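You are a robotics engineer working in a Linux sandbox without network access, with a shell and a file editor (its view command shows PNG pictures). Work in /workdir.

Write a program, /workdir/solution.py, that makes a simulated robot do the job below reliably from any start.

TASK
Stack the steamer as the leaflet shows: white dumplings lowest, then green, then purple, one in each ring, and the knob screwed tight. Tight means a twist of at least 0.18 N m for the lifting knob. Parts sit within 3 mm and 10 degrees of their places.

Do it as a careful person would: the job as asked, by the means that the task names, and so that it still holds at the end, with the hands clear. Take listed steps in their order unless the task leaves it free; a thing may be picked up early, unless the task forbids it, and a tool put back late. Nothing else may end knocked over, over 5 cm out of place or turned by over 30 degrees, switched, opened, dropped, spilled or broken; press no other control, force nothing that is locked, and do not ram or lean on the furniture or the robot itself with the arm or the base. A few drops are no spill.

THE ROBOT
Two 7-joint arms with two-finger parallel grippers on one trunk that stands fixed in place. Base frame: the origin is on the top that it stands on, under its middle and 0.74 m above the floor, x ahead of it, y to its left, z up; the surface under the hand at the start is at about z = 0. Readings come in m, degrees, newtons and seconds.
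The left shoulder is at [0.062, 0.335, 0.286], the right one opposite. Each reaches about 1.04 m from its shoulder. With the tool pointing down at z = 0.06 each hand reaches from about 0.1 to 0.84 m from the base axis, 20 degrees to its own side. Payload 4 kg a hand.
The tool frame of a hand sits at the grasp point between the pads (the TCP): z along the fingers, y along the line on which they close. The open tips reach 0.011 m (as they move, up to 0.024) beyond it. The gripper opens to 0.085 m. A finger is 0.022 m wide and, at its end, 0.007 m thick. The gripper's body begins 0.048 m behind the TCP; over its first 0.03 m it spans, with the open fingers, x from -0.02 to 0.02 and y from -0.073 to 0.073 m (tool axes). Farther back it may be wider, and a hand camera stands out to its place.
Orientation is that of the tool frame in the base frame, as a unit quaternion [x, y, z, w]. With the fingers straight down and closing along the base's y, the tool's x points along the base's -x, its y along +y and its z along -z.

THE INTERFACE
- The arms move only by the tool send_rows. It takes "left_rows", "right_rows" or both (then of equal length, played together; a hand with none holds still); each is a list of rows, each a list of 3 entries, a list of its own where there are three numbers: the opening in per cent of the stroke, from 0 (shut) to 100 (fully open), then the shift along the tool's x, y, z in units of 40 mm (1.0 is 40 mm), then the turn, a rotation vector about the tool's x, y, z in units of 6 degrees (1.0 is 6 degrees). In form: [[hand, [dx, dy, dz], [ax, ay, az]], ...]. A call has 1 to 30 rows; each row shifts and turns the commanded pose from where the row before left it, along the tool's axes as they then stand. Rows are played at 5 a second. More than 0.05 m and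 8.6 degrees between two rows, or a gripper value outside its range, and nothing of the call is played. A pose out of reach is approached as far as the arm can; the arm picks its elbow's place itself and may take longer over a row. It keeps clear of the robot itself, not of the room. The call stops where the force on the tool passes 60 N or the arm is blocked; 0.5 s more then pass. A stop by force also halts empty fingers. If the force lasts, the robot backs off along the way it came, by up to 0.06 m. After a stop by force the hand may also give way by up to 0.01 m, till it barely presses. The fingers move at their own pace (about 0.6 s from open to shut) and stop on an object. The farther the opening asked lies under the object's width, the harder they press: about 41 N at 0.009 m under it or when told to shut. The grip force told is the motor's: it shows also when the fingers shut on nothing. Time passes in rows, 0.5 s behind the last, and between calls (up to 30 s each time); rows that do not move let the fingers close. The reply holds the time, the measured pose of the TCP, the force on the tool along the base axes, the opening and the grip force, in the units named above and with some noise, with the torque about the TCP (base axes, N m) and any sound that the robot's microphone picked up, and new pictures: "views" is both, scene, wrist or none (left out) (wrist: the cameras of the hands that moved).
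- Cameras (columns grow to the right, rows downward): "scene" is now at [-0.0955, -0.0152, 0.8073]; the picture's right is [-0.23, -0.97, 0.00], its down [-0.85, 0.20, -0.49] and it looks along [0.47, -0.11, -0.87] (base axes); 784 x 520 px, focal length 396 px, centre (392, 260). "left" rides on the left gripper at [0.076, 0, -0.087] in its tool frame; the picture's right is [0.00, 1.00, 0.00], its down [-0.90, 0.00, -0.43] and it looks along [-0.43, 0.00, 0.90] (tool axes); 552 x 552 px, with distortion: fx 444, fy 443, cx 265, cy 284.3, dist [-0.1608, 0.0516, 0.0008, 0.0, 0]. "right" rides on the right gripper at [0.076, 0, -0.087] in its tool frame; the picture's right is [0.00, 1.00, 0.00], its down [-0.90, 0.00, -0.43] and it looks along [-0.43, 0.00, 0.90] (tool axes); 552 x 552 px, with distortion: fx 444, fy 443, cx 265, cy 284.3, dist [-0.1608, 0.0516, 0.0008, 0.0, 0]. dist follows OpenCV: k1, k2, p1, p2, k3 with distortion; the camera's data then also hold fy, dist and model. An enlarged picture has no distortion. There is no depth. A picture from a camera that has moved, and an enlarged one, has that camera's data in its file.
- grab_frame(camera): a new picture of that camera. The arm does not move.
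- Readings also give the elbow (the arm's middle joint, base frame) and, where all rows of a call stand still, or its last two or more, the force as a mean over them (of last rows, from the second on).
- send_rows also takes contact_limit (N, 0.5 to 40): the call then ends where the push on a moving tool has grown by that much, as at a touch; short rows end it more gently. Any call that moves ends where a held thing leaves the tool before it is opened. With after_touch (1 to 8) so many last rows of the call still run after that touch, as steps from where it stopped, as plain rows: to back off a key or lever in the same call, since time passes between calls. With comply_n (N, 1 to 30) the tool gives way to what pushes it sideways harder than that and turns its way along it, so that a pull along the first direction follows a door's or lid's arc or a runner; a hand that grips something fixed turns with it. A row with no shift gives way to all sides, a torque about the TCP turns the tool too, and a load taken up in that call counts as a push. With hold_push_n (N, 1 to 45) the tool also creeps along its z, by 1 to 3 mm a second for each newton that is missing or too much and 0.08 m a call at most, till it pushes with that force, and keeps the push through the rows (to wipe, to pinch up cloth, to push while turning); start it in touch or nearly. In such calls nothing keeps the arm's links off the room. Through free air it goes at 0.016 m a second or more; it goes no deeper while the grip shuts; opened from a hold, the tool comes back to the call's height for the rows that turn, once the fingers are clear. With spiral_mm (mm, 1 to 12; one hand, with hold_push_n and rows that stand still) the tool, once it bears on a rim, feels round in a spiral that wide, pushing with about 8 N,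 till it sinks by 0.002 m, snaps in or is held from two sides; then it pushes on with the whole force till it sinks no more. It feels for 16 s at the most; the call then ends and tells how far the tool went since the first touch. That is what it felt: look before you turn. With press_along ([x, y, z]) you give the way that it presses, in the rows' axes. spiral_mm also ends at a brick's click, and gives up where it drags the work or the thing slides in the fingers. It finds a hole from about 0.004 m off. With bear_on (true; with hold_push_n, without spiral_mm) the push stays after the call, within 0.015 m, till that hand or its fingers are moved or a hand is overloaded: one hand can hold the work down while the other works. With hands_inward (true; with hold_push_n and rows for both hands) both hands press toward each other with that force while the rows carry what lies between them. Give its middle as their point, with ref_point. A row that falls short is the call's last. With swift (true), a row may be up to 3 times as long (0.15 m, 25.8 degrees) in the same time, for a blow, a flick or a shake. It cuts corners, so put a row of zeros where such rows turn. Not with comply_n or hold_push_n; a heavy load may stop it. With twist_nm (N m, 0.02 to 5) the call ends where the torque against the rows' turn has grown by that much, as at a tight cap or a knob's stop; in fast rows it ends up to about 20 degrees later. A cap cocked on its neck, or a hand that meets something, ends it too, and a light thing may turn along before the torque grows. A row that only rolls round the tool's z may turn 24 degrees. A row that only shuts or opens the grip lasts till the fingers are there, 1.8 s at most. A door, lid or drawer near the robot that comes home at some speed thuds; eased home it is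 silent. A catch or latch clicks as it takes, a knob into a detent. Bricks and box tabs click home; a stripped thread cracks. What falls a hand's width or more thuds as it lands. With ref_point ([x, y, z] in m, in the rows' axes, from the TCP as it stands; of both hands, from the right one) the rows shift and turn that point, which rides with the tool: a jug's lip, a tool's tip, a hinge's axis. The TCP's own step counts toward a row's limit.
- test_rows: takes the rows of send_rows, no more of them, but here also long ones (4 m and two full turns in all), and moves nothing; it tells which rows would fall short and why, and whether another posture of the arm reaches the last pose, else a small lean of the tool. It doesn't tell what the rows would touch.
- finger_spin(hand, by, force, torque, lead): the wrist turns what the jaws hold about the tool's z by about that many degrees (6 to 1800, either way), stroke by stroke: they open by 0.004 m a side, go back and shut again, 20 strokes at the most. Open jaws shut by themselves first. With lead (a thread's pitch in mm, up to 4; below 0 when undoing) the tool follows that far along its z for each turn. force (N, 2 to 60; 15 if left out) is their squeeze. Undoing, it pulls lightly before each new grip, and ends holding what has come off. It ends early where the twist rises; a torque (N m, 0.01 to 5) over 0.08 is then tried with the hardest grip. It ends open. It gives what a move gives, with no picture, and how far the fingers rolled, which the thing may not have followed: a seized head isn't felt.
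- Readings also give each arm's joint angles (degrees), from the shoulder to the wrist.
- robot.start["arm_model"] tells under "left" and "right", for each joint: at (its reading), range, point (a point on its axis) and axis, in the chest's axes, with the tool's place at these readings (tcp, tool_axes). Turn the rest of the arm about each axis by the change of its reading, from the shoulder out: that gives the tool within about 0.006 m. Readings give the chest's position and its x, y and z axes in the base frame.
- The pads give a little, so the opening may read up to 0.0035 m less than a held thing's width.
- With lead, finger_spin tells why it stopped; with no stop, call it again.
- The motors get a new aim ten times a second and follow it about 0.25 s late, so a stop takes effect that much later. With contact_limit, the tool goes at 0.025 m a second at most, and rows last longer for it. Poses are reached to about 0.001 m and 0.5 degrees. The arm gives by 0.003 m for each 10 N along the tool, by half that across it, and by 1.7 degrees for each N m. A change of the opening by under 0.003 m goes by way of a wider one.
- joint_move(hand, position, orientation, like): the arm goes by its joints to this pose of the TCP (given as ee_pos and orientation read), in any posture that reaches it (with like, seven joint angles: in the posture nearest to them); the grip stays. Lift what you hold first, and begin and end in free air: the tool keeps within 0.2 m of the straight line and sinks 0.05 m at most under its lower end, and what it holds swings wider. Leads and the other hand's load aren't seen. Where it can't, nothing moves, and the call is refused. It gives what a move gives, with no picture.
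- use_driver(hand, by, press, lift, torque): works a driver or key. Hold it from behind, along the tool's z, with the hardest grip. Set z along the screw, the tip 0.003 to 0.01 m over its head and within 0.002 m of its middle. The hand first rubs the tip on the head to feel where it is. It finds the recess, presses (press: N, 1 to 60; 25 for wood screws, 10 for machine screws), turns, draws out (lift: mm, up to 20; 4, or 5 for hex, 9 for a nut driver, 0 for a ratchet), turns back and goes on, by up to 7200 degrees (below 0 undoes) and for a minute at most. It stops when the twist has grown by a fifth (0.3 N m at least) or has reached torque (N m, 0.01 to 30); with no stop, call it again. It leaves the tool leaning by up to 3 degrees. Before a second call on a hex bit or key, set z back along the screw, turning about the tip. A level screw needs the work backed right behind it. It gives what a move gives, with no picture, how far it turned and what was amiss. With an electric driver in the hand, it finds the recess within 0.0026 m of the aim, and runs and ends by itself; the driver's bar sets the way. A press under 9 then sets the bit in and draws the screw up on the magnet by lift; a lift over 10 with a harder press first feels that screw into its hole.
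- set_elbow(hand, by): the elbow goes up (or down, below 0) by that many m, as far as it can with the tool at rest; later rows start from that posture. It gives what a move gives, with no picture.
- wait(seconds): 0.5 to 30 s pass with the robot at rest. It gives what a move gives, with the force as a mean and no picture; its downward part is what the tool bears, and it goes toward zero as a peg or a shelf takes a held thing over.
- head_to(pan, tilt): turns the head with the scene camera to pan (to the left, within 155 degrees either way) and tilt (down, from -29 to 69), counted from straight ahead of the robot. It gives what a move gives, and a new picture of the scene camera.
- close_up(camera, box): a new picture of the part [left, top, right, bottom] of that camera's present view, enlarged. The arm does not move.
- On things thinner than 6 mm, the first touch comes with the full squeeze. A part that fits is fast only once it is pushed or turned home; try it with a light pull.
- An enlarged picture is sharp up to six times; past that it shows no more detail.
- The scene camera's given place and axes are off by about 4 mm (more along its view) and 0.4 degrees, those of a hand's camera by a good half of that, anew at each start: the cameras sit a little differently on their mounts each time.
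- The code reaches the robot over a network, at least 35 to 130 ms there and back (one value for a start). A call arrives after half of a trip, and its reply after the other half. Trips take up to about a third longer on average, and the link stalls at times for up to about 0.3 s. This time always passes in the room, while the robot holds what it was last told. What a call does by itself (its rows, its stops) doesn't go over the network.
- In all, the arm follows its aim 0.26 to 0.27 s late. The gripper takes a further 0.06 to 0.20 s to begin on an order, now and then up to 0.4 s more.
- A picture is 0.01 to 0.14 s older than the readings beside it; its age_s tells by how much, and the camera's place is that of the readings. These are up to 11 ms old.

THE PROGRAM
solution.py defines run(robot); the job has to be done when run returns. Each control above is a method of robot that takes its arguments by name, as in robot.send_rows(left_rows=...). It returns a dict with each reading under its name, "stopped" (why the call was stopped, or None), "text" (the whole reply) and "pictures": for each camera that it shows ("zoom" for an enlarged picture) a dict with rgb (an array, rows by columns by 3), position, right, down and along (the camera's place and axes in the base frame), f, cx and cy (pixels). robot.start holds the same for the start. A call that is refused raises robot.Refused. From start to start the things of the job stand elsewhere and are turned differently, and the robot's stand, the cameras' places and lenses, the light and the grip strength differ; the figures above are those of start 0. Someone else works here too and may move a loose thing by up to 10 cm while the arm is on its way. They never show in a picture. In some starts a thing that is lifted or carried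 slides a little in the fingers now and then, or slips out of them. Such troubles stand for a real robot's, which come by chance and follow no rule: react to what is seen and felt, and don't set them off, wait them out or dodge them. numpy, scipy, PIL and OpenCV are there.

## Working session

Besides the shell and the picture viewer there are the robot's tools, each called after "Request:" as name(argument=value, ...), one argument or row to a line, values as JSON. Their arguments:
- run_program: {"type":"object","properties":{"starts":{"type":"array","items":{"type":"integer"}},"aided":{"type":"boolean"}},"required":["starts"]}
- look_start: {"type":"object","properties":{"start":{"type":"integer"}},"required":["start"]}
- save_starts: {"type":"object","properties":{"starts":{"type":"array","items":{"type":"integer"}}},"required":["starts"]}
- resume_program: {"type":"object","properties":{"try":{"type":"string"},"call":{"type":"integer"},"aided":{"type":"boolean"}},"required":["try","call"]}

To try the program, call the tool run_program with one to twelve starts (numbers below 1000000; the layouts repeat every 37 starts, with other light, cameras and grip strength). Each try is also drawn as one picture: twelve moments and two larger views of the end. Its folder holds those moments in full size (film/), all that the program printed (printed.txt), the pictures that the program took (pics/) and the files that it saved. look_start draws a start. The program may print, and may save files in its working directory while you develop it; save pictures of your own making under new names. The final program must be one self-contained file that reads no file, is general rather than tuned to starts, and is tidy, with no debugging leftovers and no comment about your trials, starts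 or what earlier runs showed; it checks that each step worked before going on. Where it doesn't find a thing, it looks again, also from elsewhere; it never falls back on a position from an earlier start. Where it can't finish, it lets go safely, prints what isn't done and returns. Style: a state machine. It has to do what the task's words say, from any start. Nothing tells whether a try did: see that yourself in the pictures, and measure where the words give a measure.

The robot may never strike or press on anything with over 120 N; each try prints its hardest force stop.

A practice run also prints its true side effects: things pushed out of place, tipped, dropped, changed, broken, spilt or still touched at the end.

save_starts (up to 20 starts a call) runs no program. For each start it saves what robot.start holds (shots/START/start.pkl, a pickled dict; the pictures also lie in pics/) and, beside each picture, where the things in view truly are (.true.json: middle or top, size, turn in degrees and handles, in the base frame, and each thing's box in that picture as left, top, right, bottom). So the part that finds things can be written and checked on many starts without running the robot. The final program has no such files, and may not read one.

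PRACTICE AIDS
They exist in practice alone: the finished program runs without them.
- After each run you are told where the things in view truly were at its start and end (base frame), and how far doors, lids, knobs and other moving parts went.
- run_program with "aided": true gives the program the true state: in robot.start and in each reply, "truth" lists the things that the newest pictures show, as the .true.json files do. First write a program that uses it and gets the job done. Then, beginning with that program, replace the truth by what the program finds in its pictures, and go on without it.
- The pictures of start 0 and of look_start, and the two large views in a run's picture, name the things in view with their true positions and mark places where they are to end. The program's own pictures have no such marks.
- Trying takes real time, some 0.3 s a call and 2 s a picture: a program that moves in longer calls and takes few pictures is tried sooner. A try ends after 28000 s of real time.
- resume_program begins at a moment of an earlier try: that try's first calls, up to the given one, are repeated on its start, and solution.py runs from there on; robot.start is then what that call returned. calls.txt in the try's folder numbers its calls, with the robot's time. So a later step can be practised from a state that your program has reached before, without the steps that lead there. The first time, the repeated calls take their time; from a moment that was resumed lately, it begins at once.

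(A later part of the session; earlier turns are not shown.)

Request:
run_program(
  starts=[94,76,61,46],
  aided=true,
)

```text
start 94: the program ran to its end; ended at 197 s after 127 calls; force stops 0; side effects: none; picture: runs/037_start94/film.png
truly, at the start (base frame, m): steamer stand middle [0.36, 0.148, 0.093], turned -91.0 degrees; steaming plate middle [0.466, 0.512, 0.013], turned -70.0 degrees; white dumpling middle [0.165, -0.175, 0.015], turned -74.0 degrees; white dumpling middle [0.249, -0.281, 0.015], turned 16.0 degrees; white dumpling middle [0.588, -0.147, 0.015], turned 62.0 degrees; white dumpling middle [0.192, 0.019, 0.015], turned 60.0 degrees; spacer sleeve middle [0.269, 0.411, 0.02], turned 45.0 degrees; steaming plate middle [0.466, 0.346, 0.013], turned -35.0 degrees; green dumpling middle [0.481, 0.084, 0.015], turned -169.0 degrees; green dumpling middle [0.38, -0.291, 0.015], turned -59.0 degrees; green dumpling middle [0.262, -0.127, 0.019], turned 6.0 degrees; green dumpling middle [0.33, -0.09, 0.019], turned -40.0 degrees; spacer sleeve middle [0.169, 0.4, 0.016], turned -175.0 degrees; steaming plate middle [0.3, 0.512, 0.013], turned -90.0 degrees; purple dumpling middle [0.448, -0.04, 0.019], turned 21.0 degrees; purple dumpling middle [0.183, 0.141, 0.015], turned 120.0 degrees
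truly, at the end (base frame, m): steamer stand middle [0.36, 0.148, 0.093], turned -91.0 degrees; steaming plate middle [0.466, 0.512, 0.013], turned -70.0 degrees; white dumpling middle [0.165, -0.175, 0.015], turned -74.0 degrees; white dumpling middle [0.249, -0.281, 0.015], turned 16.0 degrees; white dumpling middle [0.406, 0.149, 0.046], turned 116.0 degrees; white dumpling middle [0.358, 0.103, 0.046], turned -46.0 degrees; spacer sleeve middle [0.269, 0.411, 0.02], turned 45.0 degrees; steaming plate middle [0.359, 0.149, 0.037], turned -91.0 degrees; green dumpling middle [0.481, 0.084, 0.015], turned -169.0 degrees; green dumpling middle [0.38, -0.291, 0.015], turned -59.0 degrees; green dumpling middle [0.262, -0.127, 0.019], turned 6.0 degrees; green dumpling middle [0.33, -0.09, 0.019], turned -40.0 degrees; spacer sleeve middle [0.169, 0.4, 0.016], turned -175.0 degrees; steaming plate middle [0.3, 0.512, 0.013], turned -90.0 degrees; purple dumpling middle [0.448, -0.04, 0.019], turned 21.0 degrees; purple dumpling middle [0.183, 0.141, 0.015], turned 120.0 degrees
                                                                                                                                                                                                                                                                                                                                                                                                                                                                                                                                                                                                                                                                                                                                                                                                                                                                                                                                                                                                                                                                                                                                                                                                                                                                                                                                                      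                                                                                                                                                                                                                                                                                                                                                                                                                                                                                                                                                                                                                                                                                                                                                                                                                                                                                                                                                                                                                                                                                                                                                                                                                   
END stacked 3 clock 197.4

start 76: the program ran to its end; ended at 240 s after 138 calls; force stops 0; side effects: none; picture: runs/037_start76/film.png
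truly, at the start (base frame, m): steamer stand middle [0.296, -0.05, 0.093], turned -178.0 degrees; steaming plate middle [0.416, 0.312, 0.013], turned -70.0 degrees; white dumpling middle [0.088, 0.012, 0.015], turned 85.0 degrees; white dumpling middle [0.144, -0.297, 0.015], turned -98.0 degrees; white dumpling middle [0.566, -0.42, 0.015], turned 49.0 degrees; spacer sleeve middle [0.088, 0.091, 0.016], turned 120.0 degrees; steaming plate middle [0.416, 0.146, 0.013], turned -35.0 degrees; green dumpling middle [0.222, -0.462, 0.015], turned 28.0 degrees; green dumpling middle [0.31, -0.448, 0.015], turned -152.0 degrees; green dumpling middle [0.437, -0.462, 0.015], turned -112.0 degrees; green dumpling middle [0.209, -0.318, 0.019], turned 128.0 degrees; spacer sleeve middle [0.147, -0.051, 0.016], turned -95.0 degrees; steaming plate middle [0.25, 0.312, 0.013], turned -90.0 degrees; purple dumpling middle [0.454, -0.101, 0.015], turned -39.0 degrees; purple dumpling middle [0.134, -0.213, 0.015], turned 34.0 degrees; purple dumpling middle [0.438, -0.295, 0.019], turned 106.0 degrees
truly, at the end (base frame, m): steamer stand middle [0.296, -0.05, 0.093], turned -178.0 degrees; steaming plate middle [0.416, 0.312, 0.013], turned -70.0 degrees; white dumpling middle [0.088, 0.012, 0.015], turned 85.0 degrees; white dumpling middle [0.341, -0.048, 0.046], turned -109.0 degrees; white dumpling middle [0.294, -0.004, 0.046], turned 81.0 degrees; white dumpling middle [0.132, -0.422, 0.015], turned -83.0 degrees; spacer sleeve middle [0.088, 0.091, 0.016], turned 120.0 degrees; steaming plate middle [0.295, -0.05, 0.037], turned -88.0 degrees; green dumpling middle [0.222, -0.462, 0.015], turned 28.0 degrees; green dumpling middle [0.31, -0.448, 0.015], turned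 -152.0 degrees; green dumpling middle [0.437, -0.462, 0.015], turned -112.0 degrees; green dumpling middle [0.209, -0.318, 0.019], turned 128.0 degrees; spacer sleeve middle [0.147, -0.051, 0.016], turned -95.0 degrees; steaming plate middle [0.25, 0.312, 0.013], turned -90.0 degrees; purple dumpling middle [0.454, -0.101, 0.015], turned -39.0 degrees; purple dumpling middle [0.134, -0.213, 0.015], turned 34.0 degrees
                                                                                                                                                                                                                                                                                                                                                                                                                                                                                                                                                                                                                                                                                                                                                                                                                                                                                                                                                                                                                                                                                                                                                                                                                                                                                                                                                                                                                                                                                                                                                                                                                                                                                                                                                                                                                                                                                                                                                                                                                                                         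                                                                                                                                                                                                                                                                                                                                                                                                                                                                                                                
END stacked 3 clock 239.6

start 61: the program ran to its end; ended at 239 s after 145 calls; force stops 0; side effects: none; picture: runs/037_start61/film.png
truly, at the start (base frame, m): steamer stand middle [0.348, -0.101, 0.093], turned -90.0 degrees; steaming plate middle [0.466, 0.262, 0.013], turned -70.0 degrees; white dumpling middle [0.2, -0.149, 0.015], turned -60.0 degrees; white dumpling middle [0.277, -0.374, 0.019], turned -106.0 degrees; white dumpling middle [0.198, -0.228, 0.015], turned -19.0 degrees; spacer sleeve middle [0.449, -0.039, 0.016], turned -94.0 degrees; steaming plate middle [0.466, 0.096, 0.013], turned -35.0 degrees; green dumpling middle [0.383, -0.353, 0.019], turned -167.0 degrees; green dumpling middle [0.314, -0.561, 0.015], turned -62.0 degrees; green dumpling middle [0.509, -0.09, 0.015], turned -150.0 degrees; green dumpling middle [0.215, -0.046, 0.015], turned -116.0 degrees; spacer sleeve middle [0.14, 0.074, 0.016], turned 19.0 degrees; steaming plate middle [0.3, 0.262, 0.013], turned -90.0 degrees; purple dumpling middle [0.437, -0.531, 0.015], turned 121.0 degrees; purple dumpling middle [0.322, -0.283, 0.019], turned 16.0 degrees; purple dumpling middle [0.623, -0.373, 0.015], turned -107.0 degrees
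truly, at the end (base frame, m): steamer stand middle [0.348, -0.101, 0.093], turned -90.0 degrees; steaming plate middle [0.466, 0.262, 0.013], turned -70.0 degrees; white dumpling middle [0.13, -0.396, 0.015], turned -165.0 degrees; white dumpling middle [0.349, -0.054, 0.046], turned -75.0 degrees; white dumpling middle [0.277, -0.374, 0.019], turned -106.0 degrees; white dumpling middle [0.348, -0.147, 0.046], turned -89.0 degrees; spacer sleeve middle [0.449, -0.039, 0.016], turned -94.0 degrees; steaming plate middle [0.348, -0.101, 0.037], turned -90.0 degrees; green dumpling middle [0.383, -0.353, 0.019], turned -167.0 degrees; green dumpling middle [0.314, -0.561, 0.015], turned -62.0 degrees; green dumpling middle [0.509, -0.09, 0.015], turned -150.0 degrees; green dumpling middle [0.215, -0.046, 0.015], turned -116.0 degrees; spacer sleeve middle [0.14, 0.074, 0.016], turned 19.0 degrees; steaming plate middle [0.3, 0.262, 0.013], turned -90.0 degrees; purple dumpling middle [0.437, -0.531, 0.015], turned 121.0 degrees; purple dumpling middle [0.322, -0.283, 0.019], turned 16.0 degrees
                                                                                                                                                                                                                                                                                                                                                                                                                                                                                                                                                                                                                                                                                                                                                                                                                                                                                                                                                                                                                                                                                                                                                                                                                                                                                                                                    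                                                                                                                                                                                                                                                                                                                                                                                                                                                                                                                                                                                                                                                                                                                                                                                                                                                                                                                                                                                                                                                                                                                                                                                                                                     
END stacked 3 clock 238.9

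start 46: the program ran to its end; ended at 225 s after 137 calls; force stops 0; side effects: none; picture: runs/037_start46/film.png
truly, at the start (base frame, m): steamer stand middle [0.364, 0.146, 0.093], turned 8.0 degrees; steaming plate middle [0.466, 0.512, 0.013], turned -70.0 degrees; white dumpling middle [0.558, -0.229, 0.015], turned 161.0 degrees; white dumpling middle [0.411, -0.181, 0.019], turned -59.0 degrees; white dumpling middle [0.52, 0.169, 0.015], turned -5.0 degrees; white dumpling middle [0.467, -0.29, 0.015], turned 41.0 degrees; spacer sleeve middle [0.228, 0.387, 0.02], turned 73.0 degrees; steaming plate middle [0.466, 0.346, 0.013], turned -35.0 degrees; green dumpling middle [0.261, -0.172, 0.019], turned -143.0 degrees; green dumpling middle [0.201, -0.02, 0.015], turned 103.0 degrees; green dumpling middle [0.556, -0.108, 0.015], turned 66.0 degrees; green dumpling middle [0.394, -0.088, 0.019], turned -10.0 degrees; spacer sleeve middle [0.157, 0.369, 0.016], turned -32.0 degrees; steaming plate middle [0.3, 0.512, 0.013], turned -90.0 degrees; purple dumpling middle [0.494, 0.105, 0.015], turned -13.0 degrees; purple dumpling middle [0.373, -0.306, 0.015], turned -84.0 degrees
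truly, at the end (base frame, m): steamer stand middle [0.364, 0.146, 0.093], turned 8.0 degrees; steaming plate middle [0.466, 0.512, 0.013], turned -70.0 degrees; white dumpling middle [0.558, -0.229, 0.015], turned 161.0 degrees; white dumpling middle [0.319, 0.139, 0.046], turned 54.0 degrees; white dumpling middle [0.371, 0.1, 0.046], turned 48.0 degrees; white dumpling middle [0.467, -0.29, 0.015], turned 41.0 degrees; spacer sleeve middle [0.228, 0.387, 0.02], turned 73.0 degrees; steaming plate middle [0.364, 0.146, 0.037], turned -82.0 degrees; green dumpling middle [0.261, -0.172, 0.019], turned -143.0 degrees; green dumpling middle [0.201, -0.02, 0.015], turned 103.0 degrees; green dumpling middle [0.556, -0.108, 0.015], turned 66.0 degrees; green dumpling middle [0.394, -0.088, 0.019], turned -10.0 degrees; spacer sleeve middle [0.157, 0.369, 0.016], turned -32.0 degrees; steaming plate middle [0.3, 0.512, 0.013], turned -90.0 degrees; purple dumpling middle [0.494, 0.105, 0.015], turned -13.0 degrees; purple dumpling middle [0.373, -0.306, 0.015], turned -84.0 degrees
                                                                                                                                                                                                                                                                                                                                                                                                                                                                                                                                                                                                                                                                                                                                                                                                                                                                                                                                                                                                                                                                                                                                                                                                                                                                                                                                                     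                                                                                                                                                                                                                                                                                                                                                                                                                                                                                                                                                                                                                                                                                                                                                                                                                                                                                                                                                                                                                                                                                                                                                                                                                    
END stacked 3 clock 224.9
```

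```bash
cd /workdir; grep -E "Stopped|LEANT|gap |Traceback|Hindered|mounts|offs" runs/037_*/printed.txt | cut -c1-200; grep -h ELBOW runs/037_*/printed.txt | sort -k7 -n -r | head -30; echo; grep -h ELBOW runs/037_*/printed.txt | sort -k9 -n -r | head -8; grep -c ELBOW runs/037_*/printed.txt
```

```text
runs/037_start46/printed.txt:    mounts [ 0.0004 -0.001   0.0034 -0.0024 -0.0021  0.0003] [0. 0. 0. 0. 0. 0.]
runs/037_start46/printed.txt:    stacked 1 stand [0.3641 0.146  0.    ] 8.2 offs [] loose on it []
runs/037_start46/printed.txt:    mounts [ 0.0004 -0.001   0.0034 -0.0024 -0.0021  0.0003] [ 0.002  -0.0012  0.0049  0.0005  0.004  -0.001 ]
runs/037_start46/printed.txt:    stacked 1 stand [0.3638 0.146  0.    ] 8.2 offs [] loose on it []
runs/037_start46/printed.txt:    stacked 2 stand [0.3643 0.1462 0.    ] 8.3 offs [0.9] loose on it []
runs/037_start46/printed.txt:    stacked 3 stand [0.3641 0.1456 0.    ] 8.0 offs [1.4, 0.6] loose on it []
runs/037_start61/printed.txt:    mounts [ 0.0025 -0.0025  0.0044  0.0019  0.0036  0.0008] [0. 0. 0. 0. 0. 0.]
runs/037_start61/printed.txt:    stacked 1 stand [ 0.3482 -0.1009  0.    ] 0.0 offs [] loose on it []
runs/037_start61/printed.txt:    mounts [ 0.0025 -0.0025  0.0044  0.0019  0.0036  0.0008] [-0.0005 -0.0001  0.0048 -0.0002 -0.0011 -0.0001]
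runs/037_start61/printed.txt:    stacked 1 stand [ 0.3474 -0.1008  0.    ] -0.1 offs [] loose on it []
runs/037_start61/printed.txt:    stacked 2 stand [ 0.3477 -0.1007  0.    ] -0.2 offs [1.1] loose on it []
runs/037_start61/printed.txt:    stacked 3 stand [ 0.3473 -0.1005  0.    ] -0.3 offs [0.6, 1.1] loose on it []
runs/037_start76/printed.txt:    mounts [ 0.001  -0.0007 -0.0016 -0.0021 -0.0006 -0.0004] [0. 0. 0. 0. 0. 0.]
runs/037_start76/printed.txt:    stacked 1 stand [ 0.296  -0.0503  0.    ] 2.6 offs [] loose on it []
runs/037_start76/printed.txt:    mounts [ 0.001  -0.0007 -0.0016 -0.0021 -0.0006 -0.0004] [-0.002   0.002   0.011  -0.0002 -0.0019 -0.0004]
runs/037_start76/printed.txt:    stacked 1 stand [ 0.2957 -0.0506  0.    ] 2.6 offs [] loose on it []
runs/037_start76/printed.txt:    stacked 2 stand [ 0.2955 -0.0505  0.    ] 1.8 offs [0.8] loose on it []
runs/037_start76/printed.txt:    stacked 3 stand [ 0.2955 -0.0505  0.    ] 1.8 offs [0.7, 0.7] loose on it []
runs/037_start94/printed.txt:    mounts [ 0.0005 -0.002   0.0097 -0.0028  0.0054 -0.001 ] [0. 0. 0. 0. 0. 0.]
runs/037_start94/printed.txt:    stacked 1 stand [0.36  0.148 0.   ] -1.2 offs [] loose on it []
runs/037_start94/printed.txt:    mounts [ 0.0005 -0.002   0.0097 -0.0028  0.0054 -0.001 ] [ 0.001   0.0027 -0.001  -0.0038  0.0007 -0.    ]
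runs/037_start94/printed.txt:    stacked 1 stand [0.3598 0.1485 0.    ] -1.2 offs [] loose on it []
runs/037_start94/printed.txt:    stacked 2 stand [0.36   0.1484 0.    ] -1.3 offs [0.6] loose on it []
runs/037_start94/printed.txt:    stacked 3 stand [0.3599 0.1485 0.    ] -1.4 offs [0.7, 0.9] loose on it []
ELBOW 44 left 12 24 rate 21.4 dev 3
ELBOW 44 left 12 24 rate 21.3 dev 3
ELBOW 69 right 9 19 rate 19.6 dev 2
ELBOW 72 right 12 19 rate 17.9 dev 1
ELBOW 21 left 9 14 rate 17.6 dev 3
ELBOW 106 left 14 19 rate 16.6 dev 4
ELBOW 21 left 10 18 rate 16.3 dev 3
ELBOW 21 left 10 18 rate 16.2 dev 4
ELBOW 21 left 11 20 rate 15.4 dev 3
ELBOW 40 left 14 23 rate 15.3 dev 3
ELBOW 40 left 13 22 rate 15.2 dev 1
ELBOW 134 right 15 20 rate 15.2 dev 4
ELBOW 44 left 18 26 rate 15.1 dev 4
ELBOW 40 left 13 22 rate 15.1 dev 1
ELBOW 79 right 18 23 rate 14.7 dev 2
ELBOW 31 left 11 16 rate 14.7 dev 2
ELBOW 24 left 14 22 rate 14.7 dev 1
ELBOW 68 right 16 27 rate 14.6 dev 4
ELBOW 31 left 11 16 rate 14.6 dev 3
ELBOW 24 left 14 22 rate 14.6 dev 2
ELBOW 71 right 16 27 rate 14.5 dev 1
ELBOW 24 left 13 18 rate 14.5 dev 0
ELBOW 78 right 18 23 rate 14.3 dev 2
ELBOW 85 right 15 21 rate 14.1 dev 1
ELBOW 28 left 17 25 rate 14.1 dev 3
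ELBOW 24 left 15 24 rate 14.0 dev 4
ELBOW 28 left 17 25 rate 13.9 dev 3
ELBOW 28 left 17 25 rate 13.9 dev 10
ELBOW 31 left 11 16 rate 13.8 dev 3
ELBOW 28 left 17 25 rate 13.8 dev 3

ELBOW 28 left 17 25 rate 13.9 dev 10
ELBOW 116 right 13 13 rate 6.1 dev 7
ELBOW 68 right 16 27 rate 14.6 dev 4
ELBOW 64 left 21 21 rate 7.3 dev 4
ELBOW 44 left 18 26 rate 15.1 dev 4
ELBOW 4 left 25 25 rate 8.1 dev 4
ELBOW 24 left 15 24 rate 14.0 dev 4
ELBOW 21 left 10 18 rate 16.2 dev 4
runs/037_start46/printed.txt:25
runs/037_start61/printed.txt:28
runs/037_start76/printed.txt:25
runs/037_start94/printed.txt:24
```

```bash
cd /workdir && cp -r src src_v38 && python build.py && python tmp/unused.py; awk 'length>120' solution.py; grep -nE "print\(|open\(|pickle|truth|start [0-9]|trial|debug|TODO" solution.py; python -c "import solution; print(solution.run)"; python -m pyflakes solution.py 2>&1 | head; sed -n 80,171p src/3_room.py; cp solution.py tmp/solution_v38.py
```

```text
2612 lines
def look_round 1983
def find_stand 2010
def calibrate 2035
def measure_rod 2081
def take_stock 2106
def search 2121
def examine 2166
def choose 2188
def approach 2316
def grasp 2326
def put_aside 2394
def set_in_ring 2403
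def thread_on 2435
def set_knob 2468
def screw_tight 2481
def inspect 2537
def recover 2562
def give_up 2581
def finish 2596
1879:                print(f"Stopped: {trouble}.")
2603:            print("Not done: " + ", ".join(kind.name for kind, _ in left) + ".")
2605:            print("Not done: tightening the knob.")
2607:            print("The steamer is stacked and its knob is tight.")
<function run at 0x7f9300c34900>
python3.13: No module named pyflakes
                      + np.linspace(-0.85, 0.85, 50)[:, None] * tray.half[1 - along] * axes[:, 1 - along])
            steps = -0.5 * np.abs(shifts)
            for view in views:
                edge = points + TRAY_RIM * UP * ((view.position - line) @ out < 0)
                inside, outside = (view.sample(view.likeness("wood"), edge + way * out) for way in (-0.002, 0.002))
                steps = steps + ((outside - inside) * view.sample(view.clear, edge)).mean(1)
            score += steps.max()
            sides.append(side * (tray.half[along] + shifts[np.argmax(steps)]))
        low, high = np.reshape(sides, (2, 2)).T
        options.append((score, Box(tray.centre + axes[:, :2] @ (low + high) / 2,
                                   np.append((high - low) / 2, tray.half[2]), axes)))
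    return max(options, key=lambda option: option[0])[1]


class TableMap:
    """The colours of the table from above, gathered from several views."""

    STEP = 0.003

    def __init__(self, views):
        self.views = views
        self.grid = level_grid(np.array([0.4, 0.0, 0.006]), 0.96, self.STEP)[140:-140]
        self.x, self.y = self.grid[:, 0, 0], self.grid[0, :, 1]
        pixels = [view.project(self.grid) for view in views]
        seen = [lookup(view.clear, where) for view, where in zip(views, pixels)]
        self.valid = (sum(seen) > 0.9).astype(np.float32)
        self.like = {
            colour: self.valid * sum(lookup(view.likeness(colour), where) * weight
                                     for view, where, weight in zip(views, pixels, seen))
            / np.maximum(sum(seen), 0.9)
            for colour in ("wood", "steel", "blue", "slate")}

    def edges(self):
        """The table's back, left and right edges: those that take in the most of its colours."""
        gain = self.like["wood"] + self.like["blue"] - 0.25 * self.valid
        total = np.cumsum(gain[(self.x > 0.0) & (self.x < 0.75)].sum(0))
        width = round(TABLE_WIDTH / self.STEP)
        right = np.argmax(total[width:] - total[:-width])
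        rows = self.x > 0.3
        back = np.argmax(np.cumsum((gain + 0.1 * self.valid)[rows, right:right + width].sum(1)))
        return self.x[rows][back], self.y[right + width], self.y[right]

    def leaflet(self, back, left, right):
        """The leaflet, by the straight foot of a pale sheet of its width."""
        half, depth, front = round(LEAFLET_WIDTH / 2 / self.STEP), 12, 5
        kernel = np.zeros((2 * depth + 1, 2 * half + 25), np.float32)
        kernel[depth:, 12:-12] = 2 / ((depth + 1) * (2 * half + 1))
        kernel[depth - front:depth, 12:-12] = -1 / (front * (2 * half + 1))
        kernel[depth:, :10] = kernel[depth:, -10:] = -0.25 / (10 * (depth + 1))
        pale = self.like["steel"] + 0.5 * (1 - self.valid)
        allowed = np.outer((self.x > 0.3) & (self.x < back - 0.08), (self.y > right) & (self.y < left))
        options = []
        for yaw in np.arange(-12, 13, 1.5):
            padded = np.pad(kernel, ((20, 20), (5, 5)))
            middle = (padded.shape[1] // 2, padded.shape[0] // 2)
            turned = cv2.warpAffine(padded, cv2.getRotationMatrix2D(middle, yaw, 1), padded.shape[::-1])
            score = cv2.filter2D(pale, -1, turned) * allowed
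            options.append((score.max(), yaw, np.unravel_index(np.argmax(score), score.shape)))
        _, yaw, cell = max(options)
        axes = about_z(yaw) @ Rotation.from_euler("y", LEAFLET_LEAN, degrees=True).as_matrix()
        half = np.array([0.003, LEAFLET_WIDTH / 2 + 0.005, LEAFLET_LENGTH / 2])
        return Box(self.grid[cell] * [1, 1, 0] + half[2] * axes[:, 2], half, axes)

    def tray(self, colour, table):
        """The largest patch of that colour on the table as a tray, or None."""
        mask = ((self.like[colour] > 0.5) & table).astype(np.uint8)
        thin = 9 if colour == "slate" else 2
        mask = cv2.morphologyEx(mask, cv2.MORPH_CLOSE, np.ones((3, 3)))
        mask = cv2.morphologyEx(mask, cv2.MORPH_OPEN, cv2.getStructuringElement(cv2.MORPH_ELLIPSE, (thin, thin)))
        count, labels, stats, _ = cv2.connectedComponentsWithStats(mask)
        if count < 2 or stats[1:, 4].max() * self.STEP ** 2 < 0.01:
            return None
        cells = self.grid[labels == 1 + np.argmax(stats[1:, 4])]
        middle, size, yaw = cv2.minAreaRect(cells[:, :2].astype(np.float32))
        rough = Box(np.array([*middle, TRAY_RIM / 2]), np.array([*size, TRAY_RIM]) / 2, about_z(yaw))
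        return fit_tray(self.views, rough)

    def room(self):
        edges = self.edges()
        room = Room(*edges, self.leaflet(*edges), [])
        table = room.on_table(self.grid) & (room.leaflet.distance(self.grid) > 0.008)
        table &= room.furniture()[-1].distance(self.grid) > 0.05
        room.trays = [tray for tray in (self.tray("blue", table), self.tray("slate", table)) if tray]
        return room

    def discs(self, room):
        """The middles of the steel discs: the plates and the stand's foot."""
        cells = PLATE.radius / self.STEP
        score = disc_score(self.like["steel"], self.valid, cells - 1, (cells + 2, cells + 5))
        score *= room.on_table(self.grid)
        return [self.grid[cell] * [1, 1, 0] for cell in peaks(score, 1.5 * cells, 0.4)]
```

Request:
run_program(
  starts=[27,28,29,30,31,32,33,34,35,36],
)

```text
start 27: the program ran to its end; ended at 1082 s after 647 calls; force stops 0; side effects: none; picture: runs/038_start27/film.png
truly, at the start (base frame, m): steamer stand middle [0.283, 0.135, 0.093], turned -86.0 degrees; steaming plate middle [0.416, 0.512, 0.013], turned -70.0 degrees; white dumpling middle [0.314, -0.102, 0.019], turned -5.0 degrees; white dumpling middle [0.466, -0.281, 0.015], turned -133.0 degrees; white dumpling middle [0.381, -0.025, 0.019], turned 90.0 degrees; white dumpling middle [0.318, -0.274, 0.015], turned 54.0 degrees; spacer sleeve middle [0.438, 0.179, 0.016], turned 58.0 degrees; steaming plate middle [0.416, 0.346, 0.013], turned -35.0 degrees; green dumpling middle [0.077, -0.06, 0.015], turned -10.0 degrees; green dumpling middle [0.375, -0.168, 0.019], turned 108.0 degrees; green dumpling middle [0.259, -0.171, 0.019], turned 49.0 degrees; green dumpling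 middle [0.465, 0.088, 0.015], turned 26.0 degrees; spacer sleeve middle [0.164, 0.137, 0.016], turned -32.0 degrees; steaming plate middle [0.25, 0.512, 0.013], turned -90.0 degrees; purple dumpling middle [0.459, -0.086, 0.019], turned -34.0 degrees; purple dumpling middle [0.23, -0.284, 0.015], turned 5.0 degrees
truly, at the end (base frame, m): steamer stand middle [0.283, 0.136, 0.093], turned -86.0 degrees; steaming plate middle [0.282, 0.136, 0.084], turned 4.0 degrees; white dumpling middle [0.238, 0.132, 0.046], turned -137.0 degrees; steaming plate middle [0.282, 0.136, 0.036], turned -86.0 degrees; green dumpling middle [0.238, 0.133, 0.094], turned 157.0 degrees; spacer sleeve middle [0.282, 0.136, 0.156], turned 14.0 degrees; steaming plate middle [0.283, 0.136, 0.132], turned 93.0 degrees; purple dumpling middle [0.237, 0.135, 0.142], turned -31.0 degrees; purple dumpling middle [0.279, 0.18, 0.142], turned 12.0 degrees; purple dumpling middle [0.328, 0.14, 0.142], turned -25.0 degrees; purple dumpling middle [0.286, 0.091, 0.142], turned -163.0 degrees; lifting knob middle [0.283, 0.136, 0.184], turned 64.0 degrees
The steamer is stacked and its knob is tight.

start 28: the program ran to its end; ended at 988 s after 616 calls; force stops 0; side effects: none; picture: runs/038_start28/film.png
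truly, at the start (base frame, m): steamer stand middle [0.368, 0.138, 0.093], turned -89.0 degrees; steaming plate middle [0.466, 0.512, 0.013], turned -70.0 degrees; white dumpling middle [0.35, -0.106, 0.019], turned -66.0 degrees; white dumpling middle [0.168, -0.013, 0.015], turned 20.0 degrees; white dumpling middle [0.412, -0.002, 0.019], turned -31.0 degrees; white dumpling middle [0.278, -0.293, 0.015], turned -44.0 degrees; spacer sleeve middle [0.236, 0.333, 0.02], turned -85.0 degrees; steaming plate middle [0.466, 0.346, 0.013], turned -35.0 degrees; green dumpling middle [0.314, -0.018, 0.019], turned -111.0 degrees; green dumpling middle [0.246, -0.097, 0.019], turned -175.0 degrees; green dumpling middle [0.362, -0.291, 0.015], turned 81.0 degrees; green dumpling middle [0.576, -0.105, 0.015], turned -32.0 degrees; spacer sleeve middle [0.525, 0.096, 0.016], turned 74.0 degrees; steaming plate middle [0.3, 0.512, 0.013], turned -90.0 degrees; purple dumpling middle [0.556, -0.205, 0.015], turned 111.0 degrees; purple dumpling middle [0.251, 0.201, 0.015], turned 71.0 degrees
truly, at the end (base frame, m): steamer stand middle [0.368, 0.138, 0.093], turned -88.0 degrees; steaming plate middle [0.368, 0.138, 0.132], turned 0.0 degrees; white dumpling middle [0.323, 0.138, 0.046], turned 76.0 degrees; spacer sleeve middle [0.368, 0.137, 0.156], turned 171.0 degrees; steaming plate middle [0.368, 0.138, 0.036], turned -89.0 degrees; green dumpling middle [0.323, 0.138, 0.094], turned -123.0 degrees; steaming plate middle [0.368, 0.138, 0.084], turned -180.0 degrees; purple dumpling middle [0.415, 0.139, 0.142], turned 105.0 degrees; purple dumpling middle [0.322, 0.137, 0.142], turned 72.0 degrees; purple dumpling middle [0.369, 0.183, 0.142], turned 29.0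 degrees; purple dumpling middle [0.368, 0.093, 0.142], turned -157.0 degrees; lifting knob middle [0.368, 0.138, 0.184], turned 177.0 degrees
The steamer is stacked and its knob is tight.

start 29: the program ran to its end; ended at 983 s after 626 calls; force stops 0; side effects: none; picture: runs/038_start29/film.png
truly, at the start (base frame, m): steamer stand middle [0.318, -0.021, 0.093], turned 95.0 degrees; steaming plate middle [0.466, 0.362, 0.013], turned -70.0 degrees; white dumpling middle [0.271, -0.414, 0.015], turned -29.0 degrees; white dumpling middle [0.42, -0.448, 0.015], turned -81.0 degrees; white dumpling middle [0.6, -0.261, 0.015], turned 87.0 degrees; white dumpling middle [0.168, -0.144, 0.015], turned 155.0 degrees; spacer sleeve middle [0.494, 0.048, 0.016], turned -91.0 degrees; steaming plate middle [0.466, 0.196, 0.013], turned -35.0 degrees; green dumpling middle [0.525, -0.051, 0.015], turned -20.0 degrees; green dumpling middle [0.517, -0.431, 0.015], turned -60.0 degrees; green dumpling middle [0.389, -0.247, 0.019], turned -92.0 degrees; green dumpling middle [0.139, -0.223, 0.015], turned -39.0 degrees; spacer sleeve middle [0.285, 0.177, 0.02], turned -13.0 degrees; steaming plate middle [0.3, 0.362, 0.013], turned -90.0 degrees; purple dumpling middle [0.459, -0.149, 0.019], turned 115.0 degrees; purple dumpling middle [0.444, 0.034, 0.015], turned 0.0 degrees
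truly, at the end (base frame, m): steamer stand middle [0.318, -0.021, 0.093], turned 95.0 degrees; steaming plate middle [0.318, -0.022, 0.132], turned 5.0 degrees; white dumpling middle [0.271, -0.025, 0.046], turned 149.0 degrees; white dumpling middle [0.322, -0.069, 0.046], turned -148.0 degrees; steaming plate middle [0.318, -0.021, 0.037], turned -85.0 degrees; green dumpling middle [0.272, -0.026, 0.094], turned 68.0 degrees; steaming plate middle [0.318, -0.021, 0.084], turned -85.0 degrees; purple dumpling middle [0.314, 0.023, 0.142], turned -62.0 degrees; purple dumpling middle [0.366, -0.017, 0.142], turned 20.0 degrees; purple dumpling middle [0.323, -0.067, 0.142], turned -19.0 degrees; purple dumpling middle [0.272, -0.027, 0.142], turned 8.0 degrees; spacer sleeve middle [0.318, -0.022, 0.156], turned -93.0 degrees; lifting knob middle [0.318, -0.021, 0.184], turned 35.0 degrees
The steamer is stacked and its knob is tight.

start 30: the program ran to its end; ended at 1045 s after 646 calls; force stops 0; side effects: none; picture: runs/038_start30/film.png
truly, at the start (base frame, m): steamer stand middle [0.305, 0.151, 0.093], turned -89.0 degrees; steaming plate middle [0.416, 0.512, 0.013], turned -70.0 degrees; white dumpling middle [0.595, -0.142, 0.015], turned 96.0 degrees; white dumpling middle [0.229, -0.046, 0.019], turned -37.0 degrees; white dumpling middle [0.308, -0.293, 0.015], turned -150.0 degrees; white dumpling middle [0.274, -0.153, 0.019], turned 93.0 degrees; spacer sleeve middle [0.198, 0.229, 0.016], turned 16.0 degrees; steaming plate middle [0.416, 0.346, 0.013], turned -35.0 degrees; green dumpling middle [0.423, 0.084, 0.015], turned 23.0 degrees; green dumpling middle [0.184, -0.29, 0.015], turned 105.0 degrees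; green dumpling middle [0.089, 0.019, 0.015], turned 13.0 degrees; green dumpling middle [0.096, -0.192, 0.015], turned -40.0 degrees; spacer sleeve middle [0.127, 0.222, 0.016], turned 37.0 degrees; steaming plate middle [0.25, 0.512, 0.013], turned -90.0 degrees; purple dumpling middle [0.174, 0.105, 0.015], turned 86.0 degrees; purple dumpling middle [0.406, -0.168, 0.019], turned -57.0 degrees
truly, at the end (base frame, m): steamer stand middle [0.306, 0.151, 0.093], turned -89.0 degrees; steaming plate middle [0.306, 0.151, 0.084], turned 0.0 degrees; white dumpling middle [0.26, 0.151, 0.046], turned 11.0 degrees; white dumpling middle [0.305, 0.197, 0.046], turned -155.0 degrees; steaming plate middle [0.306, 0.151, 0.036], turned -89.0 degrees; green dumpling middle [0.306, 0.198, 0.094], turned 84.0 degrees; green dumpling middle [0.353, 0.152, 0.094], turned 0.0 degrees; green dumpling middle [0.26, 0.151, 0.094], turned 80.0 degrees; spacer sleeve middle [0.306, 0.151, 0.156], turned 66.0 degrees; steaming plate middle [0.306, 0.151, 0.132], turned 180.0 degrees; purple dumpling middle [0.306, 0.105, 0.142], turned 85.0 degrees; purple dumpling middle [0.306, 0.197, 0.142], turned -78.0 degrees; purple dumpling middle [0.261, 0.151, 0.142], turned -53.0 degrees; purple dumpling middle [0.353, 0.151, 0.142], turned 178.0 degrees; lifting knob middle [0.306, 0.151, 0.184], turned 146.0 degrees
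The steamer is stacked and its knob is tight.

start 31: the program ran to its end; ended at 955 s after 593 calls; force stops 0; side effects: none; picture: runs/038_start31/film.png
truly, at the start (base frame, m): steamer stand middle [0.34, -0.022, 0.093], turned -91.0 degrees; steaming plate middle [0.466, 0.362, 0.013], turned -70.0 degrees; white dumpling middle [0.61, -0.341, 0.015], turned -6.0 degrees; white dumpling middle [0.119, -0.227, 0.015], turned -89.0 degrees; white dumpling middle [0.464, -0.401, 0.015], turned -12.0 degrees; white dumpling middle [0.254, -0.325, 0.019], turned -15.0 degrees; spacer sleeve middle [0.154, 0.226, 0.016], turned 1.0 degrees; steaming plate middle [0.466, 0.196, 0.013], turned -35.0 degrees; green dumpling middle [0.178, -0.379, 0.015], turned 10.0 degrees; green dumpling middle [0.391, -0.411, 0.015], turned -80.0 degrees; green dumpling middle [0.198, -0.07, 0.015], turned -78.0 degrees; green dumpling middle [0.466, -0.055, 0.015], turned 125.0 degrees; spacer sleeve middle [0.532, -0.026, 0.016], turned -47.0 degrees; steaming plate middle [0.3, 0.362, 0.013], turned -90.0 degrees; purple dumpling middle [0.412, -0.245, 0.019], turned -8.0 degrees; purple dumpling middle [0.175, -0.159, 0.015], turned 83.0 degrees
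truly, at the end (base frame, m): steamer stand middle [0.34, -0.022, 0.093], turned -90.0 degrees; steaming plate middle [0.34, -0.022, 0.132], turned -1.0 degrees; white dumpling middle [0.341, -0.07, 0.046], turned 132.0 degrees; white dumpling middle [0.296, -0.021, 0.046], turned 104.0 degrees; steaming plate middle [0.341, -0.022, 0.036], turned -90.0 degrees; green dumpling middle [0.295, -0.021, 0.094], turned 40.0 degrees; steaming plate middle [0.34, -0.022, 0.084], turned 179.0 degrees; purple dumpling middle [0.341, 0.023, 0.142], turned -40.0 degrees; purple dumpling middle [0.295, -0.022, 0.142], turned -173.0 degrees; purple dumpling middle [0.339, -0.068, 0.142], turned 82.0 degrees; purple dumpling middle [0.385, -0.024, 0.142], turned 177.0 degrees; spacer sleeve middle [0.34, -0.022, 0.156], turned 36.0 degrees; lifting knob middle [0.34, -0.022, 0.184], turned -37.0 degrees
The steamer is stacked and its knob is tight.

start 32: the program ran to its end; ended at 1013 s after 641 calls; force stops 0; side effects: none; picture: runs/038_start32/film.png
truly, at the start (base frame, m): steamer stand middle [0.26, -0.008, 0.093], turned 84.0 degrees; steaming plate middle [0.466, 0.362, 0.013], turned -70.0 degrees; white dumpling middle [0.242, -0.424, 0.015], turned 116.0 degrees; white dumpling middle [0.307, -0.404, 0.015], turned -180.0 degrees; white dumpling middle [0.459, -0.144, 0.019], turned 10.0 degrees; white dumpling middle [0.466, 0.038, 0.015], turned 15.0 degrees; spacer sleeve middle [0.17, 0.181, 0.016], turned 10.0 degrees; steaming plate middle [0.466, 0.196, 0.013], turned -35.0 degrees; green dumpling middle [0.475, -0.033, 0.015], turned -25.0 degrees; green dumpling middle [0.159, -0.282, 0.015], turned -34.0 degrees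; green dumpling middle [0.255, -0.258, 0.019], turned -175.0 degrees; green dumpling middle [0.369, -0.395, 0.015], turned 119.0 degrees; spacer sleeve middle [0.31, 0.24, 0.02], turned -167.0 degrees; steaming plate middle [0.3, 0.362, 0.013], turned -90.0 degrees; purple dumpling middle [0.362, -0.203, 0.019], turned -26.0 degrees; purple dumpling middle [0.499, -0.333, 0.019], turned 149.0 degrees
truly, at the end (base frame, m): steamer stand middle [0.26, -0.008, 0.093], turned 84.0 degrees; steaming plate middle [0.26, -0.008, 0.132], turned -7.0 degrees; white dumpling middle [0.255, -0.054, 0.046], turned 71.0 degrees; white dumpling middle [0.213, -0.002, 0.046], turned -7.0 degrees; steaming plate middle [0.26, -0.008, 0.037], turned -96.0 degrees; green dumpling middle [0.254, -0.052, 0.094], turned -146.0 degrees; green dumpling middle [0.214, -0.002, 0.094], turned -128.0 degrees; steaming plate middle [0.26, -0.008, 0.084], turned -97.0 degrees; purple dumpling middle [0.266, 0.036, 0.142], turned -49.0 degrees; purple dumpling middle [0.254, -0.054, 0.142], turned -30.0 degrees; purple dumpling middle [0.305, -0.014, 0.142], turned 175.0 degrees; purple dumpling middle [0.216, -0.002, 0.142], turned -131.0 degrees; spacer sleeve middle [0.26, -0.008, 0.156], turned -172.0 degrees; lifting knob middle [0.26, -0.008, 0.184], turned 118.0 degrees
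The steamer is stacked and its knob is tight.

start 33: the program ran to its end; ended at 1135 s after 654 calls; force stops 0; side effects: none; picture: runs/038_start33/film.png
truly, at the start (base frame, m): steamer stand middle [0.317, -0.107, 0.093], turned -93.0 degrees; steaming plate middle [0.466, 0.262, 0.013], turned -70.0 degrees; white dumpling middle [0.468, -0.062, 0.015], turned -59.0 degrees; white dumpling middle [0.155, -0.161, 0.015], turned -104.0 degrees; white dumpling middle [0.344, -0.363, 0.019], turned -1.0 degrees; white dumpling middle [0.271, -0.513, 0.015], turned -21.0 degrees; spacer sleeve middle [0.325, 0.163, 0.02], turned -159.0 degrees; steaming plate middle [0.466, 0.096, 0.013], turned -35.0 degrees; green dumpling middle [0.202, -0.257, 0.015], turned 59.0 degrees; green dumpling middle [0.429, -0.507, 0.015], turned 12.0 degrees; green dumpling middle [0.374, -0.302, 0.019], turned -177.0 degrees; green dumpling middle [0.496, -0.426, 0.019], turned -14.0 degrees; spacer sleeve middle [0.152, -0.02, 0.016], turned -139.0 degrees; steaming plate middle [0.3, 0.262, 0.013], turned -90.0 degrees; purple dumpling middle [0.537, -0.121, 0.015], turned -62.0 degrees; purple dumpling middle [0.138, -0.287, 0.015], turned -11.0 degrees
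truly, at the end (base frame, m): steamer stand middle [0.317, -0.107, 0.093], turned -93.0 degrees; steaming plate middle [0.317, -0.107, 0.132], turned -3.0 degrees; white dumpling middle [0.316, -0.152, 0.046], turned -49.0 degrees; white dumpling middle [0.27, -0.102, 0.046], turned 98.0 degrees; spacer sleeve middle [0.317, -0.107, 0.156], turned -117.0 degrees; steaming plate middle [0.317, -0.106, 0.036], turned -93.0 degrees; green dumpling middle [0.315, -0.154, 0.094], turned -128.0 degrees; green dumpling middle [0.271, -0.104, 0.094], turned 5.0 degrees; steaming plate middle [0.317, -0.107, 0.084], turned -93.0 degrees; purple dumpling middle [0.32, -0.061, 0.142], turned -163.0 degrees; purple dumpling middle [0.362, -0.109, 0.142], turned -30.0 degrees; purple dumpling middle [0.272, -0.103, 0.142], turned 155.0 degrees; purple dumpling middle [0.315, -0.153, 0.142], turned -3.0 degrees; lifting knob middle [0.317, -0.107, 0.184], turned -161.0 degrees; rice cooker heat dial middle [0.411, 0.67, 0.222], turned to 210.0 degrees (shut 210.0, open 0.0); rice cooker lid middle [0.541, 0.67, 0.385], turned -90.0 degrees
truly, parts that move: rice cooker heat dial turns from 210 (shut) to 0 (open) degrees: 210 at the start, 210 to 210 on the way, 210 at the end
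The steamer is stacked and its knob is tight.

start 34: the program ran to its end; ended at 1008 s after 594 calls; force stops 0; side effects: none; picture: runs/038_start34/film.png
truly, at the start (base frame, m): steamer stand middle [0.343, -0.022, 0.093], turned -85.0 degrees; steaming plate middle [0.466, 0.362, 0.013], turned -70.0 degrees; white dumpling middle [0.595, -0.251, 0.015], turned -62.0 degrees; white dumpling middle [0.27, -0.313, 0.019], turned 94.0 degrees; white dumpling middle [0.426, -0.428, 0.015], turned -30.0 degrees; white dumpling middle [0.137, -0.223, 0.015], turned -124.0 degrees; spacer sleeve middle [0.194, 0.013, 0.016], turned 29.0 degrees; steaming plate middle [0.466, 0.196, 0.013], turned -35.0 degrees; green dumpling middle [0.338, -0.265, 0.019], turned -68.0 degrees; green dumpling middle [0.459, -0.074, 0.015], turned 3.0 degrees; green dumpling middle [0.268, -0.413, 0.015], turned -65.0 degrees; green dumpling middle [0.455, -0.146, 0.019], turned -169.0 degrees; spacer sleeve middle [0.204, 0.061, 0.016], turned 115.0 degrees; steaming plate middle [0.3, 0.362, 0.013], turned -90.0 degrees; purple dumpling middle [0.552, -0.425, 0.015], turned 120.0 degrees; purple dumpling middle [0.477, 0.013, 0.015], turned -29.0 degrees
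truly, at the end (base frame, m): steamer stand middle [0.344, -0.021, 0.093], turned -84.0 degrees; steaming plate middle [0.344, -0.022, 0.132], turned 3.0 degrees; white dumpling middle [0.35, -0.066, 0.046], turned -62.0 degrees; white dumpling middle [0.298, -0.027, 0.046], turned 87.0 degrees; steaming plate middle [0.344, -0.021, 0.036], turned -83.0 degrees; green dumpling middle [0.299, -0.023, 0.094], turned 136.0 degrees; spacer sleeve middle [0.345, -0.021, 0.156], turned 103.0 degrees; steaming plate middle [0.344, -0.021, 0.084], turned -88.0 degrees; purple dumpling middle [0.39, -0.019, 0.142], turned 40.0 degrees; purple dumpling middle [0.347, -0.067, 0.142], turned -71.0 degrees; purple dumpling middle [0.298, -0.024, 0.142], turned -162.0 degrees; purple dumpling middle [0.343, 0.023, 0.142], turned -125.0 degrees; lifting knob middle [0.344, -0.021, 0.184], turned -78.0 degrees
The steamer is stacked and its knob is tight.

start 35: the program ran to its end; ended at 1009 s after 632 calls; force stops 0; side effects: none; picture: runs/038_start35/film.png
truly, at the start (base frame, m): steamer stand middle [0.348, 0.149, 0.093], turned -90.0 degrees; steaming plate middle [0.466, 0.512, 0.013], turned -70.0 degrees; white dumpling middle [0.451, -0.232, 0.015], turned 105.0 degrees; white dumpling middle [0.2, 0.012, 0.015], turned -11.0 degrees; white dumpling middle [0.577, -0.129, 0.015], turned -73.0 degrees; white dumpling middle [0.279, -0.078, 0.019], turned -72.0 degrees; spacer sleeve middle [0.168, 0.299, 0.016], turned -175.0 degrees; steaming plate middle [0.466, 0.346, 0.013], turned -35.0 degrees; green dumpling middle [0.228, 0.187, 0.015], turned -79.0 degrees; green dumpling middle [0.319, -0.278, 0.015], turned 10.0 degrees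; green dumpling middle [0.397, -0.028, 0.019], turned -34.0 degrees; green dumpling middle [0.472, 0.114, 0.015], turned 33.0 degrees; spacer sleeve middle [0.334, 0.284, 0.02], turned 0.0 degrees; steaming plate middle [0.3, 0.512, 0.013], turned -90.0 degrees; purple dumpling middle [0.505, -0.059, 0.019], turned 21.0 degrees; purple dumpling middle [0.128, -0.017, 0.015], turned 58.0 degrees
truly, at the end (base frame, m): steamer stand middle [0.348, 0.149, 0.093], turned -90.0 degrees; steaming plate middle [0.349, 0.15, 0.132], turned -2.0 degrees; white dumpling middle [0.303, 0.15, 0.046], turned -178.0 degrees; steaming plate middle [0.348, 0.15, 0.036], turned -90.0 degrees; green dumpling middle [0.303, 0.15, 0.094], turned -78.0 degrees; spacer sleeve middle [0.348, 0.15, 0.156], turned 14.0 degrees; steaming plate middle [0.348, 0.15, 0.084], turned -180.0 degrees; purple dumpling middle [0.394, 0.149, 0.142], turned -175.0 degrees; purple dumpling middle [0.351, 0.196, 0.142], turned 96.0 degrees; purple dumpling middle [0.303, 0.151, 0.142], turned 23.0 degrees; purple dumpling middle [0.347, 0.104, 0.142], turned -57.0 degrees; lifting knob middle [0.348, 0.149, 0.184], turned -170.0 degrees
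The steamer is stacked and its knob is tight.

start 36: the program ran to its end; ended at 957 s after 605 calls; force stops 0; side effects: none; picture: runs/038_start36/film.png
truly, at the start (base frame, m): steamer stand middle [0.362, -0.014, 0.093], turned -99.0 degrees; steaming plate middle [0.466, 0.362, 0.013], turned -70.0 degrees; white dumpling middle [0.49, -0.024, 0.015], turned 52.0 degrees; white dumpling middle [0.365, -0.194, 0.019], turned -80.0 degrees; white dumpling middle [0.597, -0.25, 0.015], turned -99.0 degrees; white dumpling middle [0.145, -0.207, 0.015], turned -3.0 degrees; spacer sleeve middle [0.5, 0.044, 0.016], turned 40.0 degrees; steaming plate middle [0.466, 0.196, 0.013], turned -35.0 degrees; green dumpling middle [0.193, 0.033, 0.015], turned -13.0 degrees; green dumpling middle [0.436, -0.319, 0.019], turned -66.0 degrees; green dumpling middle [0.277, -0.424, 0.015], turned -51.0 degrees; green dumpling middle [0.504, -0.152, 0.019], turned -27.0 degrees; spacer sleeve middle [0.263, 0.226, 0.02], turned -47.0 degrees; steaming plate middle [0.3, 0.362, 0.013], turned -90.0 degrees; purple dumpling middle [0.248, -0.302, 0.019], turned -126.0 degrees; purple dumpling middle [0.426, -0.158, 0.019], turned -65.0 degrees
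truly, at the end (base frame, m): steamer stand middle [0.362, -0.014, 0.093], turned -99.0 degrees; steaming plate middle [0.362, -0.014, 0.132], turned -100.0 degrees; white dumpling middle [0.355, -0.06, 0.046], turned -109.0 degrees; white dumpling middle [0.316, -0.007, 0.046], turned 108.0 degrees; steaming plate middle [0.362, -0.014, 0.036], turned -99.0 degrees; green dumpling middle [0.315, -0.007, 0.094], turned -82.0 degrees; spacer sleeve middle [0.361, -0.013, 0.156], turned -43.0 degrees; steaming plate middle [0.362, -0.014, 0.084], turned 170.0 degrees; purple dumpling middle [0.318, -0.005, 0.142], turned 44.0 degrees; purple dumpling middle [0.353, -0.059, 0.142], turned -106.0 degrees; purple dumpling middle [0.37, 0.032, 0.142], turned 50.0 degrees; purple dumpling middle [0.407, -0.021, 0.142], turned 171.0 degrees; lifting knob middle [0.362, -0.014, 0.184], turned -15.0 degrees
The steamer is stacked and its knob is tight.
```

```bash
cd /workdir; cmp solution.py tmp/solution_v38.py && echo same; ls runs/038_start27 runs/038_start27/film; head -5 runs/038_start27/calls.txt; tail -42 runs/038_start27/calls.txt | cut -c1-200
```

```text
same
runs/038_start27:
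calls.txt
film
film.png
pics
printed.txt
solution.py

runs/038_start27/film:
00_0s.png
01_23s.png
02_63s.png
03_124s.png
04_181s.png
05_259s.png
06_367s.png
07_507s.png
08_660s.png
09_817s.png
10_958s.png
11_1082s.png
1 1.5 s head_to
2 3.1 s head_to
3 3.6 s test_rows
4 8.8 s send_rows
5 11.5 s joint_move
606 1023.9 s send_rows
607 1025.4 s send_rows
608 1029.9 s send_rows
609 1030.8 s send_rows
610 1031.6 s send_rows
611 1032.5 s send_rows
612 1033.3 s send_rows
613 1035.1 s send_rows
614 1036.3 s send_rows
615 1037.5 s send_rows
616 1038.3 s send_rows
617 1039.2 s send_rows
618 1040.0 s send_rows
619 1040.9 s send_rows
620 1042.1 s send_rows
621 1048.1 s send_rows
622 1049.2 s send_rows
623 1050.2 s send_rows
624 1051.0 s send_rows
625 1052.8 s send_rows
626 1057.7 s send_rows
627 1058.9 s send_rows
628 1060.2 s send_rows
629 1061.1 s send_rows
630 1061.9 s send_rows
631 1063.2 s send_rows
632 1064.5 s send_rows
633 1065.5 s send_rows
634 1066.3 s send_rows
635 1067.2 s send_rows
636 1068.4 s send_rows
637 1069.5 s send_rows
638 1070.6 s send_rows
639 1071.4 s send_rows
640 1071.5 s grab_frame
641 1073.0 s send_rows
642 1073.3 s test_rows
643 1075.0 s send_rows
644 1075.1 s grab_frame
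645 1075.5 s test_rows
646 1077.0 s send_rows
647 1082.0 s joint_move
```

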